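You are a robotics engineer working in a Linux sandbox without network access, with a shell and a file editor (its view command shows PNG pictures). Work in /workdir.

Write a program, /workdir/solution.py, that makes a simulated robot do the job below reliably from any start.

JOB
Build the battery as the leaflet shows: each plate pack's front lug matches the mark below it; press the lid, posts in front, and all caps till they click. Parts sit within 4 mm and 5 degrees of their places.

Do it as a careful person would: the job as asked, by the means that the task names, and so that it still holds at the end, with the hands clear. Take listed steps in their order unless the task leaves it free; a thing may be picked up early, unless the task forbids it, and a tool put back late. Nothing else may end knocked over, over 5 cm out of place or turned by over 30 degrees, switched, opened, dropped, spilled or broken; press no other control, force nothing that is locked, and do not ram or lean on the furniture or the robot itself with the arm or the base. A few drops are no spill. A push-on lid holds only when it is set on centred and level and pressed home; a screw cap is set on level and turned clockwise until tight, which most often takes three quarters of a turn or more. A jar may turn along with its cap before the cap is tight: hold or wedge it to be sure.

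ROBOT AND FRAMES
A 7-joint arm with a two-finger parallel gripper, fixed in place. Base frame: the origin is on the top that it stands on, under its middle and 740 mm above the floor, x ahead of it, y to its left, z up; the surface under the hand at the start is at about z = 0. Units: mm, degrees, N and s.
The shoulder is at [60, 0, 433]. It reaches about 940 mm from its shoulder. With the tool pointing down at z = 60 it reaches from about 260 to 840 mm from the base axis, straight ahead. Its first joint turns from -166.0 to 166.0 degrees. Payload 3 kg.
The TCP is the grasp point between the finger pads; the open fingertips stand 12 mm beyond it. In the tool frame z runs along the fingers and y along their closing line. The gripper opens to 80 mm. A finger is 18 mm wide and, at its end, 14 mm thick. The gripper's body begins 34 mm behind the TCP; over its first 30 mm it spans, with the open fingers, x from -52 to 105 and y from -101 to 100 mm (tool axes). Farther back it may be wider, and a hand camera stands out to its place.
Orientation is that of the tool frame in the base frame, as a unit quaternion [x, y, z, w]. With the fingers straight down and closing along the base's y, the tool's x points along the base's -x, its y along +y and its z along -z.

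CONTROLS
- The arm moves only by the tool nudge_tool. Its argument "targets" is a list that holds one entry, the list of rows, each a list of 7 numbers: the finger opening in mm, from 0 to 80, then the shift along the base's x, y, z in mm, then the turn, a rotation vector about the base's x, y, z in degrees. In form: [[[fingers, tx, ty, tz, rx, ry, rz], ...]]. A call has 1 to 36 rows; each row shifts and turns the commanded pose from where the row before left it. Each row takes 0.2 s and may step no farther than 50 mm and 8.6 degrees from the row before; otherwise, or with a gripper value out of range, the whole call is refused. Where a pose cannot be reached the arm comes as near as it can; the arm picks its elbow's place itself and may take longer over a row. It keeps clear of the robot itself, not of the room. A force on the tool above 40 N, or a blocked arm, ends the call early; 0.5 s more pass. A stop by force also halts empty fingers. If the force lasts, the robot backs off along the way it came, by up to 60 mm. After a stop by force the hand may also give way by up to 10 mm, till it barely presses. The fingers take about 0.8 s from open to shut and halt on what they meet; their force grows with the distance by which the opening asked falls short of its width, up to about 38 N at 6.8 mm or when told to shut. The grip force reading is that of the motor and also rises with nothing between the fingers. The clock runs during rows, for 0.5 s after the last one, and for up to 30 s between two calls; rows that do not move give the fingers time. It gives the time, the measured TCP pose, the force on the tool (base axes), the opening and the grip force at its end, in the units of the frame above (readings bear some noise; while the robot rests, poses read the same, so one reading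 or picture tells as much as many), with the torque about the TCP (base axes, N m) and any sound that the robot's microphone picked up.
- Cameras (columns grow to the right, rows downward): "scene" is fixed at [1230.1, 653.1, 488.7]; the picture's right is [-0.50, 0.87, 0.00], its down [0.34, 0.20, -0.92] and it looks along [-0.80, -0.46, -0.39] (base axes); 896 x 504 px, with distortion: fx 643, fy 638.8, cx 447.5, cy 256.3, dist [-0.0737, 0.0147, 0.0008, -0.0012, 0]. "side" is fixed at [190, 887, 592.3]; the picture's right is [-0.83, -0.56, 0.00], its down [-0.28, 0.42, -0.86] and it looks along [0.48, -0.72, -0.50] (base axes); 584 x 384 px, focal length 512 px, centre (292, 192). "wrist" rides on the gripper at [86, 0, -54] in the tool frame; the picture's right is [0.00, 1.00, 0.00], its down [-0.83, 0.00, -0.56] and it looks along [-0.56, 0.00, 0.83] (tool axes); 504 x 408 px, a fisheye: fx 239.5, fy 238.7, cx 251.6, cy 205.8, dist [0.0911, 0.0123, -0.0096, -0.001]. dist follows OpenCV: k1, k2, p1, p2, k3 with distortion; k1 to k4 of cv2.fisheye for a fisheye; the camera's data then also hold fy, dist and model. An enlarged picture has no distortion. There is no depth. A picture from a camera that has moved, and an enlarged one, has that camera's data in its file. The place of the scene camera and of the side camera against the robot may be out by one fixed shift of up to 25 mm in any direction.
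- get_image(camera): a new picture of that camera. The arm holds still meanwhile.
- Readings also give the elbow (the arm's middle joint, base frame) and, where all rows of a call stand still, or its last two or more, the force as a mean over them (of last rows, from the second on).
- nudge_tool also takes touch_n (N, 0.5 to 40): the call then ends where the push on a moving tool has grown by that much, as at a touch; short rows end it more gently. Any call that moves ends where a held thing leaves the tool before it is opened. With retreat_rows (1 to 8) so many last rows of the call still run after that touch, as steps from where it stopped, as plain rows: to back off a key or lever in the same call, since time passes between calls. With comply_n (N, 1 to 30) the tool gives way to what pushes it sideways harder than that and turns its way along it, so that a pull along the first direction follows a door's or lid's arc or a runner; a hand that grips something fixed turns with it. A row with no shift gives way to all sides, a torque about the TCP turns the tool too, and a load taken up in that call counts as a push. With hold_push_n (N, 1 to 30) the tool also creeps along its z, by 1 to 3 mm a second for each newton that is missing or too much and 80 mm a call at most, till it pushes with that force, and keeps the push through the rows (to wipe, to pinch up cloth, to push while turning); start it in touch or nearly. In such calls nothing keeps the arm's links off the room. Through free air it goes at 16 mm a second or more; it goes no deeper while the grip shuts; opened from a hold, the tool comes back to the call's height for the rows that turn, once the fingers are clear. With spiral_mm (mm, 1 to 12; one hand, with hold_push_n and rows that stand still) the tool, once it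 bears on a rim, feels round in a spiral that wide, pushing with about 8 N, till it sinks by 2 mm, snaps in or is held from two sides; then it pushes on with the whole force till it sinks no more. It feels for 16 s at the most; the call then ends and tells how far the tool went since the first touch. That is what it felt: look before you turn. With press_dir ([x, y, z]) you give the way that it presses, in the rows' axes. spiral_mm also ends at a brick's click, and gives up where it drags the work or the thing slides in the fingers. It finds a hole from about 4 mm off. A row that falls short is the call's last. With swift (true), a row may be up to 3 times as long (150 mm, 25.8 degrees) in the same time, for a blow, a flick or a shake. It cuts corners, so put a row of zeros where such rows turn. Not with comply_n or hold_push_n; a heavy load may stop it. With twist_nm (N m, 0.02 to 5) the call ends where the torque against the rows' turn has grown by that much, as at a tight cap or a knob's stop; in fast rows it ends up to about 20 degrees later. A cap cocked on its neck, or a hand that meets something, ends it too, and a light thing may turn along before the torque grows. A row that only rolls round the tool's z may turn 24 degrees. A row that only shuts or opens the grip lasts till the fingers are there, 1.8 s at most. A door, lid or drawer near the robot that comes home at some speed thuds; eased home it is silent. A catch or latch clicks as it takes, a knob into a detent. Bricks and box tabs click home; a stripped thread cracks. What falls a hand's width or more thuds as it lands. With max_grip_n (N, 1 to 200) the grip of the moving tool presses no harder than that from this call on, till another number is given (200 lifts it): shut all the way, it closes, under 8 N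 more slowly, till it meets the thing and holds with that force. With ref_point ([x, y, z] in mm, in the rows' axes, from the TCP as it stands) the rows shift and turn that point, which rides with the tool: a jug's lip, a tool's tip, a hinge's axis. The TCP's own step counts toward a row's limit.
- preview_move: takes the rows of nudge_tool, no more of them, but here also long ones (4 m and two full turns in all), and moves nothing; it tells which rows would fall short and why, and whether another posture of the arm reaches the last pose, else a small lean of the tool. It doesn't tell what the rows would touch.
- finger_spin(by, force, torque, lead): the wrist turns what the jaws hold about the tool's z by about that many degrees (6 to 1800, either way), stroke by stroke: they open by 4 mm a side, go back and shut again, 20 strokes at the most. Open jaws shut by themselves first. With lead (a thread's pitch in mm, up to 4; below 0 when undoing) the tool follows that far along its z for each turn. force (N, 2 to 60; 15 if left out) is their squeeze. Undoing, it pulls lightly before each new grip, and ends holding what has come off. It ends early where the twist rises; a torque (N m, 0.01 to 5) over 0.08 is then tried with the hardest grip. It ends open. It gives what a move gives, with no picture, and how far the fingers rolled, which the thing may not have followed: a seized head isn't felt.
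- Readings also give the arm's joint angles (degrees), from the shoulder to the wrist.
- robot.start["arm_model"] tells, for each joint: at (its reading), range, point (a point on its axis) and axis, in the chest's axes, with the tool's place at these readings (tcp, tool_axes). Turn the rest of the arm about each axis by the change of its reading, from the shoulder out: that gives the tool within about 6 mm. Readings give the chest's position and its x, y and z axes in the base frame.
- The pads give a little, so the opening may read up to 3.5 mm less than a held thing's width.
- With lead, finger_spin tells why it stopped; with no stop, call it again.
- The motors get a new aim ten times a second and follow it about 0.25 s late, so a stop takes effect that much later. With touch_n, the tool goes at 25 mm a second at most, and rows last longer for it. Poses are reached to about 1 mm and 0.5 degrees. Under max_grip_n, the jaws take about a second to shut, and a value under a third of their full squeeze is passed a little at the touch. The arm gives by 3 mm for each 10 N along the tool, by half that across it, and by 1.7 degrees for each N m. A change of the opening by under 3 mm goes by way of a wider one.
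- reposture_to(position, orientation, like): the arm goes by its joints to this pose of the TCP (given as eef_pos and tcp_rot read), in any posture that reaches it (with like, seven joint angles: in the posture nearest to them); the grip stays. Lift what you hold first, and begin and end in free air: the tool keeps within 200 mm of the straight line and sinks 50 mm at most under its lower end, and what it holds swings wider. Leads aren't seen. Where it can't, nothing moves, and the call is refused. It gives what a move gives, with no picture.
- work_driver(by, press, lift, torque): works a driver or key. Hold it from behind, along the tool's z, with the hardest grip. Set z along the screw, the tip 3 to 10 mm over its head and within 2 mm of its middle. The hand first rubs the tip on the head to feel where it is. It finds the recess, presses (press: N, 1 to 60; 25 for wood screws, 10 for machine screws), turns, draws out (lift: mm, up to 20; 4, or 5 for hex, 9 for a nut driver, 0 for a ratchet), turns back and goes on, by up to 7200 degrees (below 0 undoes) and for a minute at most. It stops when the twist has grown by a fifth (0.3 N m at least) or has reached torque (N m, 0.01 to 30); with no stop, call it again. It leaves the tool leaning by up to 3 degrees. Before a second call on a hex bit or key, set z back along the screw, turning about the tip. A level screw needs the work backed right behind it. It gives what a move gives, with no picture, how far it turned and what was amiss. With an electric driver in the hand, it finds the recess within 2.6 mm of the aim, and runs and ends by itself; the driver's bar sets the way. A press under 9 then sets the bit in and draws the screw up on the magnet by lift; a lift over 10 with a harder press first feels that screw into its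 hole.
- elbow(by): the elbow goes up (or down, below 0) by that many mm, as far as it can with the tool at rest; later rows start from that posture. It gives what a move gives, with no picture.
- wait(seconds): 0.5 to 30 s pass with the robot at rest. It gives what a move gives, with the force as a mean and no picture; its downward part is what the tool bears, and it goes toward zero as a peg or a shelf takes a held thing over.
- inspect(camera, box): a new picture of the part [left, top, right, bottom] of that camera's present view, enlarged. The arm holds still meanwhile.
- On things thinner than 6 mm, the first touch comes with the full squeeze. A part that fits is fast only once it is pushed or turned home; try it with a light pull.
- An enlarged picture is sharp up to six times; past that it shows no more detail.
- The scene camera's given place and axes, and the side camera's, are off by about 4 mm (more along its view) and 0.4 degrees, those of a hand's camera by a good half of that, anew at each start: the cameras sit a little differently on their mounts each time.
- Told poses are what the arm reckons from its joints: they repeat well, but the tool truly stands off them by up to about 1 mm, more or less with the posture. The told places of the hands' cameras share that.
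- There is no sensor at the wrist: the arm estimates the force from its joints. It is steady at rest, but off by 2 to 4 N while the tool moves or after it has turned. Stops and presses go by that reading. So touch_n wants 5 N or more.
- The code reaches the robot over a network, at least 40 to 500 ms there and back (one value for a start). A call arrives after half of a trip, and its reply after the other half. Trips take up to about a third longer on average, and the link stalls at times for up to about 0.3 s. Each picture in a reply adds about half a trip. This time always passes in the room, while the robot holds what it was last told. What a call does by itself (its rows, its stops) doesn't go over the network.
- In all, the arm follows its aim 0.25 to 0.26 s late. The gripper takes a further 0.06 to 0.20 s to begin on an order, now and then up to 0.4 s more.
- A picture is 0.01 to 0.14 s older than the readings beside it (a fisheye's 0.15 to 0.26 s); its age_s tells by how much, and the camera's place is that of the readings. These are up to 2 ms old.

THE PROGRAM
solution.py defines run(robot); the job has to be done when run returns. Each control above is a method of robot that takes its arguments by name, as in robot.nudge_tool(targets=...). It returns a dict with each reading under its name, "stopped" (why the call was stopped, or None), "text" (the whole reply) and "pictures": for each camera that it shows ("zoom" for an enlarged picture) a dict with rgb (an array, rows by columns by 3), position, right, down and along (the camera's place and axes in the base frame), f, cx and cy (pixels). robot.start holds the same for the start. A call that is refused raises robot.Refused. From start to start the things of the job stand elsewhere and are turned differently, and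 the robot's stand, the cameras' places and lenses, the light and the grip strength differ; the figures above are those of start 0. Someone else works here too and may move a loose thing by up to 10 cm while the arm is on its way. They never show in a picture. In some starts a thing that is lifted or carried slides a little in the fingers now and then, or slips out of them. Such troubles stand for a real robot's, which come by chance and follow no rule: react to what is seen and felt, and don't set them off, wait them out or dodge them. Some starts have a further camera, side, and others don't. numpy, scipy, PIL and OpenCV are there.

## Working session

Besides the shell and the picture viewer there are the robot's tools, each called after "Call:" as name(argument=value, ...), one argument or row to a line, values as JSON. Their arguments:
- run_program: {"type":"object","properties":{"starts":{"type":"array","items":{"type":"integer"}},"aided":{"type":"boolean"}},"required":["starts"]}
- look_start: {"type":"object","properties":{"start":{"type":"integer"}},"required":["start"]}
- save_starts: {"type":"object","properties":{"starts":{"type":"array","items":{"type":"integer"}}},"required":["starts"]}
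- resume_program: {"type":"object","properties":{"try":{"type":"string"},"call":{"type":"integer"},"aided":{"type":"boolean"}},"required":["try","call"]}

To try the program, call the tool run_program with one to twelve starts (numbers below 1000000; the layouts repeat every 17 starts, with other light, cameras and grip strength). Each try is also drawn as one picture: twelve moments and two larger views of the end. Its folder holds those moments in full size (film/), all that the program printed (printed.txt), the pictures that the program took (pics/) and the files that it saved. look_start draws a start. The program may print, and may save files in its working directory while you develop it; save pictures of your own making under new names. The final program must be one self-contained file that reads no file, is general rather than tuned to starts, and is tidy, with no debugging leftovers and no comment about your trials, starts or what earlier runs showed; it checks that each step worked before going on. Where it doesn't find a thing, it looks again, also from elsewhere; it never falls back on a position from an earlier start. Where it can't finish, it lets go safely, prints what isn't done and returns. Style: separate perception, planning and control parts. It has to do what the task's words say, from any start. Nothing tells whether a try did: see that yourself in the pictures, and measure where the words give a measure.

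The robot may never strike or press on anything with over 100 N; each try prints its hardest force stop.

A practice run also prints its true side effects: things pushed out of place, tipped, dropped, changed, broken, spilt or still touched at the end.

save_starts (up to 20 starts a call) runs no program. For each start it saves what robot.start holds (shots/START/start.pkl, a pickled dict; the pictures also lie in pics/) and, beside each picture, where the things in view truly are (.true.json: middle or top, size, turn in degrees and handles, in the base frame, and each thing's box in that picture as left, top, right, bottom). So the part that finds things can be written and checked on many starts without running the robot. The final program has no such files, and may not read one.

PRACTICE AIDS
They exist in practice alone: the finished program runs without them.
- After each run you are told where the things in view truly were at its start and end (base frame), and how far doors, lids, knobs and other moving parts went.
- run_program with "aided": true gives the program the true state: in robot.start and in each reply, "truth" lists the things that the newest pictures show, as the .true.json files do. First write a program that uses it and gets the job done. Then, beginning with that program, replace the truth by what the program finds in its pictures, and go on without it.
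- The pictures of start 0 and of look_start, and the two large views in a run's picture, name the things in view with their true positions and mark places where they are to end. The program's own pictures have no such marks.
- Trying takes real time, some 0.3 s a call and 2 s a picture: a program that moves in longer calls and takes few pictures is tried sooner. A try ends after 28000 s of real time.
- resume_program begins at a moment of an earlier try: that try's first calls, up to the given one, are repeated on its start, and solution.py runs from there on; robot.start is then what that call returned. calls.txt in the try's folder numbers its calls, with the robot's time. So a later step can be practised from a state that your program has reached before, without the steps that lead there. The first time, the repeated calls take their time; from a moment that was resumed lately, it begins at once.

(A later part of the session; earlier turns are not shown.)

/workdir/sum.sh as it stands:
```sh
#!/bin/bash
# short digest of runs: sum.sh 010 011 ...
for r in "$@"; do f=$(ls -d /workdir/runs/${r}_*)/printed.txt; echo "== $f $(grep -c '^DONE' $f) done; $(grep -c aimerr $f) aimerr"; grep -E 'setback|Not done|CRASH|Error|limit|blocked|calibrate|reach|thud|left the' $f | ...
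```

Call:
run_program(
  starts=[0,2,11,15],
  aided=true,
)

```text
start 0: the program ran to its end; ended at 307 s after 190 calls; force stops 0; side effects: build vent is still touched; picture: runs/010_start0/film.png
truly, at the start (base frame, mm): plate pack middle [835.0, 105.0, 57.0], turned 180.0 degrees; plate pack middle [785.0, 105.0, 57.0], turned 180.0 degrees; plate pack middle [735.0, 105.0, 57.0], turned 180.0 degrees; plate pack middle [385.0, 105.0, 57.0], turned 0.0 degrees; plate pack middle [335.0, 105.0, 57.0], turned 0.0 degrees; plate pack middle [285.0, 105.0, 57.0], turned 0.0 degrees; battery lid middle [665.0, 380.0, 22.0], turned 87.0 degrees; vent cap middle [335.0, 260.0, 21.0], turned 180.0 degrees; vent cap middle [295.0, 260.0, 21.0], turned 180.0 degrees; vent cap middle [255.0, 260.0, 21.0], turned 180.0 degrees; vent cap middle [335.0, 220.0, 21.0], turned 180.0 degrees; vent cap middle [295.0, 220.0, 21.0], turned 180.0 degrees; vent cap middle [255.0, 220.0, 21.0], turned 180.0 degrees; plus post cap middle [493.0, 359.0, 10.0], turned 172.0 degrees; battery case middle [560.0, 205.0, 52.0], turned 180.0 degrees; leaflet middle [471.0, -106.0, 133.0], turned 167.0 degrees
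truly, at the end (base frame, mm): plate pack middle [524.0, 206.0, 62.0], turned -180.0 degrees; plate pack middle [573.0, 206.0, 62.0], turned 180.0 degrees; plate pack middle [621.0, 205.0, 62.0], turned -180.0 degrees; plate pack middle [597.0, 205.0, 62.0], turned 0.0 degrees; plate pack middle [549.0, 205.0, 62.0], turned 0.0 degrees; plate pack middle [499.0, 205.0, 62.0], turned 0.0 degrees; battery lid middle [561.0, 205.0, 112.0], turned -180.0 degrees; vent cap middle [622.0, 205.0, 136.0], turned 147.0 degrees; vent cap middle [295.0, 260.0, 21.0], turned 180.0 degrees; vent cap middle [255.0, 260.0, 21.0], turned 180.0 degrees; vent cap middle [610.0, 206.0, 161.0], turned 149.0 degrees; vent cap middle [295.0, 220.0, 21.0], turned 180.0 degrees; vent cap middle [255.0, 220.0, 21.0], turned 180.0 degrees; plus post cap middle [493.0, 359.0, 10.0], turned 172.0 degrees; battery case middle [561.0, 205.0, 52.0], turned -180.0 degrees; leaflet middle [471.0, -106.0, 133.0], turned 167.0 degrees

start 2: the program ran to its end; ended at 403 s after 214 calls; force stops 0; side effects: build vent is still touched; picture: runs/010_start2/film.png
truly, at the start (base frame, mm): plate pack middle [835.0, 105.0, 57.0], turned 180.0 degrees; plate pack middle [785.0, 105.0, 57.0], turned 180.0 degrees; plate pack middle [735.0, 105.0, 57.0], turned 180.0 degrees; plate pack middle [385.0, 105.0, 57.0], turned 0.0 degrees; plate pack middle [335.0, 105.0, 57.0], turned 0.0 degrees; plate pack middle [285.0, 105.0, 57.0], turned 0.0 degrees; battery lid middle [746.0, 340.0, 22.0], turned -92.0 degrees; vent cap middle [335.0, 260.0, 21.0], turned 180.0 degrees; vent cap middle [295.0, 260.0, 21.0], turned 180.0 degrees; vent cap middle [255.0, 260.0,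 21.0], turned 180.0 degrees; vent cap middle [335.0, 220.0, 21.0], turned 180.0 degrees; vent cap middle [295.0, 220.0, 21.0], turned 180.0 degrees; vent cap middle [255.0, 220.0, 21.0], turned 180.0 degrees; plus post cap middle [540.0, 377.0, 10.0], turned -26.0 degrees; battery case middle [560.0, 205.0, 52.0], turned 180.0 degrees
truly, at the end (base frame, mm): plate pack middle [524.0, 205.0, 62.0], turned 180.0 degrees; plate pack middle [572.0, 205.0, 62.0], turned 180.0 degrees; plate pack middle [621.0, 205.0, 62.0], turned 180.0 degrees; plate pack middle [598.0, 205.0, 62.0], turned 0.0 degrees; plate pack middle [549.0, 205.0, 62.0], turned 0.0 degrees; plate pack middle [498.0, 206.0, 62.0], turned 0.0 degrees; battery lid middle [561.0, 205.0, 111.0], turned 180.0 degrees; vent cap middle [622.0, 205.0, 136.0], turned 148.0 degrees; vent cap middle [295.0, 260.0, 21.0], turned 180.0 degrees; vent cap middle [255.0, 260.0, 21.0], turned 180.0 degrees; vent cap middle [606.0, 205.0, 167.0], turned 150.0 degrees; vent cap middle [295.0, 220.0, 21.0], turned 180.0 degrees; vent cap middle [255.0, 220.0, 21.0], turned 180.0 degrees; plus post cap middle [540.0, 377.0, 10.0], turned -26.0 degrees; battery case middle [560.0, 205.0, 52.0], turned -180.0 degrees; leaflet middle [599.0, -145.0, 133.0], turned 176.0 degrees

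start 11: the program ran to its end; ended at 335 s after 221 calls; force stops 0; side effects: build vent is still touched; picture: runs/010_start11/film.png
truly, at the start (base frame, mm): plate pack middle [105.0, -785.0, 57.0], turned 90.0 degrees; plate pack middle [105.0, -735.0, 57.0], turned 90.0 degrees; plate pack middle [105.0, -685.0, 57.0], turned 90.0 degrees; plate pack middle [105.0, -335.0, 57.0], turned -90.0 degrees; plate pack middle [105.0, -285.0, 57.0], turned -90.0 degrees; plate pack middle [105.0, -235.0, 57.0], turned -90.0 degrees; battery lid middle [274.0, -716.0, 22.0], turned 90.0 degrees; vent cap middle [260.0, -285.0, 21.0], turned 90.0 degrees; vent cap middle [260.0, -245.0, 21.0], turned 90.0 degrees; vent cap middle [260.0, -205.0, 21.0], turned 90.0 degrees; vent cap middle [220.0, -285.0, 21.0], turned 90.0 degrees; vent cap middle [220.0, -245.0, 21.0], turned 90.0 degrees; vent cap middle [220.0, -205.0, 21.0], turned 90.0 degrees; plus post cap middle [330.0, -458.0, 10.0], turned -21.0 degrees; battery case middle [205.0, -510.0, 52.0], turned 90.0 degrees
truly, at the end (base frame, mm): plate pack middle [205.0, -473.0, 62.0], turned 90.0 degrees; plate pack middle [205.0, -522.0, 62.0], turned 90.0 degrees; plate pack middle [205.0, -572.0, 62.0], turned 90.0 degrees; plate pack middle [204.0, -547.0, 62.0], turned -90.0 degrees; plate pack middle [205.0, -498.0, 62.0], turned -90.0 degrees; plate pack middle [205.0, -450.0, 62.0], turned -90.0 degrees; battery lid middle [205.0, -511.0, 111.0], turned 90.0 degrees; vent cap middle [205.0, -573.0, 136.0], turned 60.0 degrees; vent cap middle [205.0, -527.0, 165.0], turned 56.0 degrees; vent cap middle [260.0, -205.0, 21.0], turned 90.0 degrees; vent cap middle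 [205.0, -548.0, 136.0], turned 59.0 degrees; vent cap middle [220.0, -245.0, 21.0], turned 90.0 degrees; vent cap middle [220.0, -205.0, 21.0], turned 90.0 degrees; plus post cap middle [330.0, -458.0, 10.0], turned -21.0 degrees; battery case middle [205.0, -511.0, 52.0], turned 90.0 degrees; leaflet middle [-99.0, -557.0, 133.0], turned 80.0 degrees

start 15: the program ran to its end; ended at 2 s after 4 calls; force stops 0; side effects: none; picture: runs/010_start15/film.png
truly, at the start (base frame, mm): plate pack middle [215.0, 345.0, 57.0], turned 0.0 degrees; plate pack middle [265.0, 345.0, 57.0], turned 0.0 degrees; plate pack middle [315.0, 345.0, 57.0], turned 0.0 degrees; plate pack middle [665.0, 345.0, 57.0], turned 180.0 degrees; plate pack middle [715.0, 345.0, 57.0], turned 180.0 degrees; plate pack middle [765.0, 345.0, 57.0], turned 180.0 degrees; battery lid middle [375.0, 102.0, 22.0], turned 8.0 degrees; vent cap middle [715.0, 190.0, 21.0], turned 0.0 degrees; vent cap middle [755.0, 190.0, 21.0], turned 0.0 degrees; vent cap middle [795.0, 190.0, 21.0], turned 0.0 degrees; vent cap middle [715.0, 230.0, 21.0], turned 0.0 degrees; vent cap middle [755.0, 230.0, 21.0], turned 0.0 degrees; vent cap middle [795.0, 230.0, 21.0], turned 0.0 degrees; plus post cap middle [535.0, 81.0, 10.0], turned 20.0 degrees; leaflet middle [499.0, 554.0, 133.0], turned -10.0 degrees; box of nitrile gloves middle [-30.0, 610.0, 33.0], turned 4.0 degrees
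truly, at the end (base frame, mm): plate pack middle [215.0, 345.0, 57.0], turned 0.0 degrees; plate pack middle [265.0, 345.0, 57.0], turned 0.0 degrees; plate pack middle [315.0, 345.0, 57.0], turned 0.0 degrees; plate pack middle [665.0, 345.0, 57.0], turned 180.0 degrees; plate pack middle [715.0, 345.0, 57.0], turned 180.0 degrees; plate pack middle [765.0, 345.0, 57.0], turned 180.0 degrees; battery lid middle [375.0, 102.0, 22.0], turned 8.0 degrees; vent cap middle [715.0, 190.0, 21.0], turned 0.0 degrees; vent cap middle [755.0, 190.0, 21.0], turned 0.0 degrees; vent cap middle [795.0, 190.0, 21.0], turned 0.0 degrees; vent cap middle [715.0, 230.0, 21.0], turned 0.0 degrees; vent cap middle [755.0, 230.0, 21.0], turned 0.0 degrees; vent cap middle [795.0, 230.0, 21.0], turned 0.0 degrees; plus post cap middle [535.0, 81.0, 10.0], turned 20.0 degrees; leaflet middle [499.0, 554.0, 133.0], turned -10.0 degrees; box of nitrile gloves middle [-30.0, 610.0, 33.0], turned 4.0 degrees
```

```bash
cd /workdir; ./sum.sh 010 011 012 013
```

```text
== /workdir/runs/010_start0
/workdir/runs/010_start11
/workdir/runs/010_start15
/workdir/runs/010_start2/printed.txt /workdir/runs/010_start0:0
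/workdir/runs/010_start11:0
/workdir/runs/010_start15:0
/workdir/runs/010_start2/printed.txt:8 done; /workdir/runs/010_start0:0
/workdir/runs/010_start11:0
/workdir/runs/010_start15:0
/workdir/runs/010_start2/printed.txt:0 aimerr
/workdir/runs/010_start2/printed.txt:calibrate[4] @13 (0.3s) case [560.41 205.04  96.  ] yaw -0.00 mount [ 0.59 -1.54  2.82 -0.12 -0.05 -0.11] support 0.92
/workdir/runs/010_start2/printed.txt:  #86 t163.0 nudge n5 [385.2, 104.9, 136.2] F[-0.3, 1.7, -2.7] g0.0/17.4 q[22, 13, -2, 163, 7, 3, 12] e[200, 55, 722]  stopped in row 5: the held thing left the to
/workdir/runs/010_start2/printed.txt:setback: the arm was stopped on its way
/workdir/runs/010_start2/printed.txt:setback: the vent cap does not go in
/workdir/runs/010_start2/printed.txt:Not done: the vent cap does not go in
== /printed.txt  done;  aimerr
== /printed.txt  done;  aimerr
== /printed.txt  done;  aimerr
grep: /workdir/runs/010_start0: Is a directory
grep: /workdir/runs/010_start11: Is a directory
grep: /workdir/runs/010_start15: Is a directory
grep: /workdir/runs/010_start0: Is a directory
grep: /workdir/runs/010_start11: Is a directory
grep: /workdir/runs/010_start15: Is a directory
grep: /workdir/runs/010_start0: Is a directory
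grep: /workdir/runs/010_start11: Is a directory
grep: /workdir/runs/010_start15: Is a directory
ls: cannot access '/workdir/runs/011_*': No such file or directory
grep: /printed.txt: No such file or directory
grep: /printed.txt: No such file or directory
grep: /printed.txt: No such file or directory
ls: cannot access '/workdir/runs/012_*': No such file or directory
grep: /printed.txt: No such file or directory
grep: /printed.txt: No such file or directory
grep: /printed.txt: No such file or directory
ls: cannot access '/workdir/runs/013_*': No such file or directory
grep: /printed.txt: No such file or directory
grep: /printed.txt: No such file or directory
grep: /printed.txt: No such file or directory
```

```bash
cd /workdir; cat > sum.sh <<'E'
#!/bin/bash
for d in $(ls -dv /workdir/runs/$1_start${2:-*}); do f=$d/printed.txt; echo "== $(basename $d) $(grep -c '^DONE' $f) done; $(grep -c aimerr $f) aimerr"; grep -E 'setback|Not done|CRASH|Error|limit|blocked|calibrate|reach|thud|left the' $f | sed -E 's/ q\[[^]]*\] e\[[^]]*\]//; s/ nudge//' | cut -c1-${W:-170}; done
E
sed -i "s|def rdir(run): return .*|def rdir(run): return f'/workdir/runs/{run[0]:03d}_start{run[1]}'|" dev/lg.py
./sum.sh 010; cat runs/010_start15/printed.txt | cut -c1-400 | head; for s in 0 2 11; do grep -E '^fit_(held|fix)|^short' runs/010_start$s/printed.txt | sed -E 's/ mid \[[^]]*\]//; s/\([0-9.]+s\) //' | cut -c1-170 | tail -n +16; done
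```

```text
== 010_start0 8 done; 0 aimerr
calibrate[4] @13 (0.2s) case [560.48 205.49  96.  ] yaw 0.04 mount [ 0.45 -2.01  0.26  0.1  -0.12  0.15] support 0.92
setback: the arm fell short
Not done: the arm fell short
== 010_start2 8 done; 0 aimerr
calibrate[4] @13 (0.3s) case [560.41 205.04  96.  ] yaw -0.00 mount [ 0.59 -1.54  2.82 -0.12 -0.05 -0.11] support 0.92
  #86 t163.0 n5 [385.2, 104.9, 136.2] F[-0.3, 1.7, -2.7] g0.0/17.4  stopped in row 5: the held thing left the tool; the commanded pose is now the measured one 
setback: the arm was stopped on its way
setback: the vent cap does not go in
Not done: the vent cap does not go in
== 010_start11 9 done; 0 aimerr
calibrate[4] @13 (0.3s) case [ 203.98 -510.48   96.  ] yaw 89.83 mount [ 0.75 -1.67 -0.29 -0.17 -0.17  0.24] support 0.93
setback: the vent cap does not go in
Not done: the vent cap does not go in
== 010_start15 0 done; 0 aimerr
CRASH Traceback (most recent call last):
spot_case[0] @3 (0.0s) [(np.float64(0.94), array([482., 255.]), -2)]
spot_case[1] @3 (0.0s) [(np.float64(0.97), array([477., 261.]), -2)]
spot_case[2] @3 (0.0s) [(np.float64(0.84), array([491., 245.]), -4), (np.float64(0.58), array([477., 660.]), 35)]
CRASH Traceback (most recent call last):
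  File "solution.py", line 1091, in run
    try: _run(_Robot(robot))
         ~~~~^^^^^^^^^^^^^^^
  File "solution.py", line 1017, in run
    Job(robot).build()
    ~~~~~~~~~~~~~~~~^^
fit_held[30] @124 support 1.00 slide [-1.05  0.52  0.93 -0.06  0.47 -0.1 ] plate pack yaw 0.2 tilt 0.5 | ERR [ 0.6 -0.1 -0.7] true yaw 0.0 tilt 0
fit_fixture[31] @124 support 0.97 moved [ 0.55 -0.01 -0.09]
short -0.34751210524260046
fit_held[34] @141 support 0.93 slide [ 0.56 -0.73  0.28  0.17 -0.16 -0.25] lid yaw -179.6 tilt 0.4 | ERR [0.8 0.9 1. ] true yaw -180.0 tilt 0
fit_fixture[35] @141 support 0.98 moved [0.1  0.34 0.03]
short 1.776281550477961
fit_held[38] @163 support 1.00 slide [ 0.27  0.21  0.38 -0.04 -0.17 -0.  ] vent cap yaw -30.1 tilt 0.5 | ERR [ 0.4 -0.2  1.3] true yaw 150.0 tilt 0
fit_fixture[39] @163 support 0.99 moved [ 0.41 -0.05 -0.1 ]
short 2.3325233417953513
fit_held[42] @183 support 0.77 slide [ 4.31  0.47 -2.47 -0.11  7.32 -0.  ] vent cap yaw -30.3 tilt 7.4 | ERR [-5.7  0.8  4.1] true yaw 150.0 tilt 0
fit_fixture[43] @183 support 0.97 moved [0.83 0.08 0.03]
short 13.148398344777746
fit_held[44] @188 support 0.40 slide [ 4.36  0.48  1.63 -0.08  7.02  0.  ] vent cap yaw -30.0 tilt 7.0 | ERR [-11.3   1.    2. ] true yaw 150.0 tilt 7
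fit_fixture[45] @188 support 0.95 moved [ 1.07 -0.04  0.06]
fit_held[33] @144 support 0.99 slide [-1.08 -0.1   1.03 -0.01  0.08  0.08] plate pack yaw -0.0 tilt 0.1 | ERR [ 0.6 -0.5 -0.9] true yaw 0.0 tilt 0
fit_fixture[34] @144 support 0.97 moved [ 0.36 -0.28 -0.1 ]
short -0.6443785972485898
fit_held[37] @161 support 0.90 slide [-0.11  0.15  0.29  0.05 -0.75  0.1 ] lid yaw 179.9 tilt 0.6 | ERR [ 0.3 -0.5 -0.1] true yaw 180.0 tilt 0
fit_fixture[38] @161 support 0.94 moved [-0.29 -0.3   0.04]
short 1.6445435438523361
fit_held[41] @183 support 1.00 slide [ 0.74  0.03 -0.31  0.03 -0.31  0.  ] vent cap yaw -30.0 tilt 0.5 | ERR [ 0.1 -0.8  0.9] true yaw 148.0 tilt 0
fit_fixture[42] @183 support 0.96 moved [ 0.29 -0.14 -0.16]
short 0.9550628222337423
fit_held[45] @200 support 0.66 slide [ 6.56 -0.63 -5.55  0.1  13.43 -0.  ] vent cap yaw -30.5 tilt 13.5 | ERR [-9.2 -1.3  5.3] true yaw 150.0 tilt 0
fit_fixture[46] @200 support 0.97 moved [ 0.5  -0.02 -0.12]
short 17.958879543336735
fit_held[47] @205 support 0.83 slide [ -4.09   0.75   0.06  -0.23 -13.28   0.  ] vent cap yaw -30.7 tilt 13.5 | ERR [-4.   0.4  2.4] true yaw 149.0 tilt 14
fit_fixture[48] @205 support 0.94 moved [ 0.5   0.26 -0.13]
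short 13.540405912467321
fit_held[49] @210 support 0.68 slide [ 4.89  0.1  -1.31 -0.02  2.49 -0.  ] vent cap yaw -29.8 tilt 2.4 | ERR [-8.5  0.1  4.9] true yaw 150.0 tilt 0
fit_fixture[50] @210 support 0.99 moved [ 0.49  0.06 -0.11]
short 14.508779092603277
fit_held[29] @123 support 0.91 slide [-0.55 -0.16  0.21  0.24  0.1   0.16] plate pack yaw -90.1 tilt 0.2 | ERR [-1.  -0.3  0. ] true yaw -90.0 tilt 0
fit_fixture[30] @123 support 1.00 moved [-0.12 -0.41  0.07]
short -0.08213623478660281
fit_held[33] @141 support 0.90 slide [ 1.12 -0.41 -1.22  0.08 -0.87  0.03] lid yaw 89.8 tilt 0.8 | ERR [-0.7  0.3  0.9] true yaw 90.0 tilt 0
fit_fixture[34] @141 support 0.83 moved [-0.36  0.22  0.08]
short 1.7544994301591146
fit_held[37] @162 support 1.00 slide [ 0.35 -0.5  -0.42  0.11 -0.44 -0.  ] vent cap yaw -30.0 tilt 0.4 | ERR [-1.   0.9  0.4] true yaw 60.0 tilt 0
fit_fixture[38] @162 support 0.95 moved [ 0.15 -0.25 -0.11]
short 1.1082905291831082
fit_held[41] @179 support 0.74 slide [ 5.12  1.15 -5.11 -0.17 18.26 -0.01] vent cap yaw -28.7 tilt 18.3 | ERR [0.7 9.  5.4] true yaw 60.0 tilt 0
fit_fixture[42] @179 support 0.95 moved [ 1.01 -0.15 -0.09]
short 15.59655980294977
fit_held[43] @184 support 0.84 slide [ -7.26  -1.25   3.01   0.28 -14.53   0.03] vent cap yaw -29.5 tilt 14.6 | ERR [-0.5 -0.5  0.4] true yaw 58.0 tilt 19
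fit_fixture[44] @184 support 0.84 moved [ 0.07 -0.33 -0.11]
short 0.6770168815293403
fit_held[47] @201 support 0.71 slide [ 6.66  0.65 -5.19 -0.16 10.9   0.  ] vent cap yaw -29.2 tilt 10.8 | ERR [-0.1  9.9  5.8] true yaw 60.0 tilt 0
fit_fixture[48] @201 support 0.90 moved [ 0.16 -0.26 -0.07]
short 16.970376698228222
fit_held[49] @206 support 0.63 slide [ -6.16  -0.99   3.65   0.22 -33.34   0.01] vent cap yaw -25.8 tilt 33.2 | ERR [-1.5 -2.6 -3.6] true yaw 55.0 tilt 17
fit_fixture[50] @206 support 0.79 moved [-0.21 -0.25 -0.13]
short -0.6379340205727431
fit_held[51] @217 support 0.75 slide [ 3.32  0.04 -8.03 -0.04  7.84  0.  ] vent cap yaw -29.5 tilt 7.7 | ERR [-1.1  3.3  5.5] true yaw 56.0 tilt 10
fit_fixture[52] @217 support 1.00 moved [ 0.06 -0.38 -0.15]
short 15.183434537966917
```

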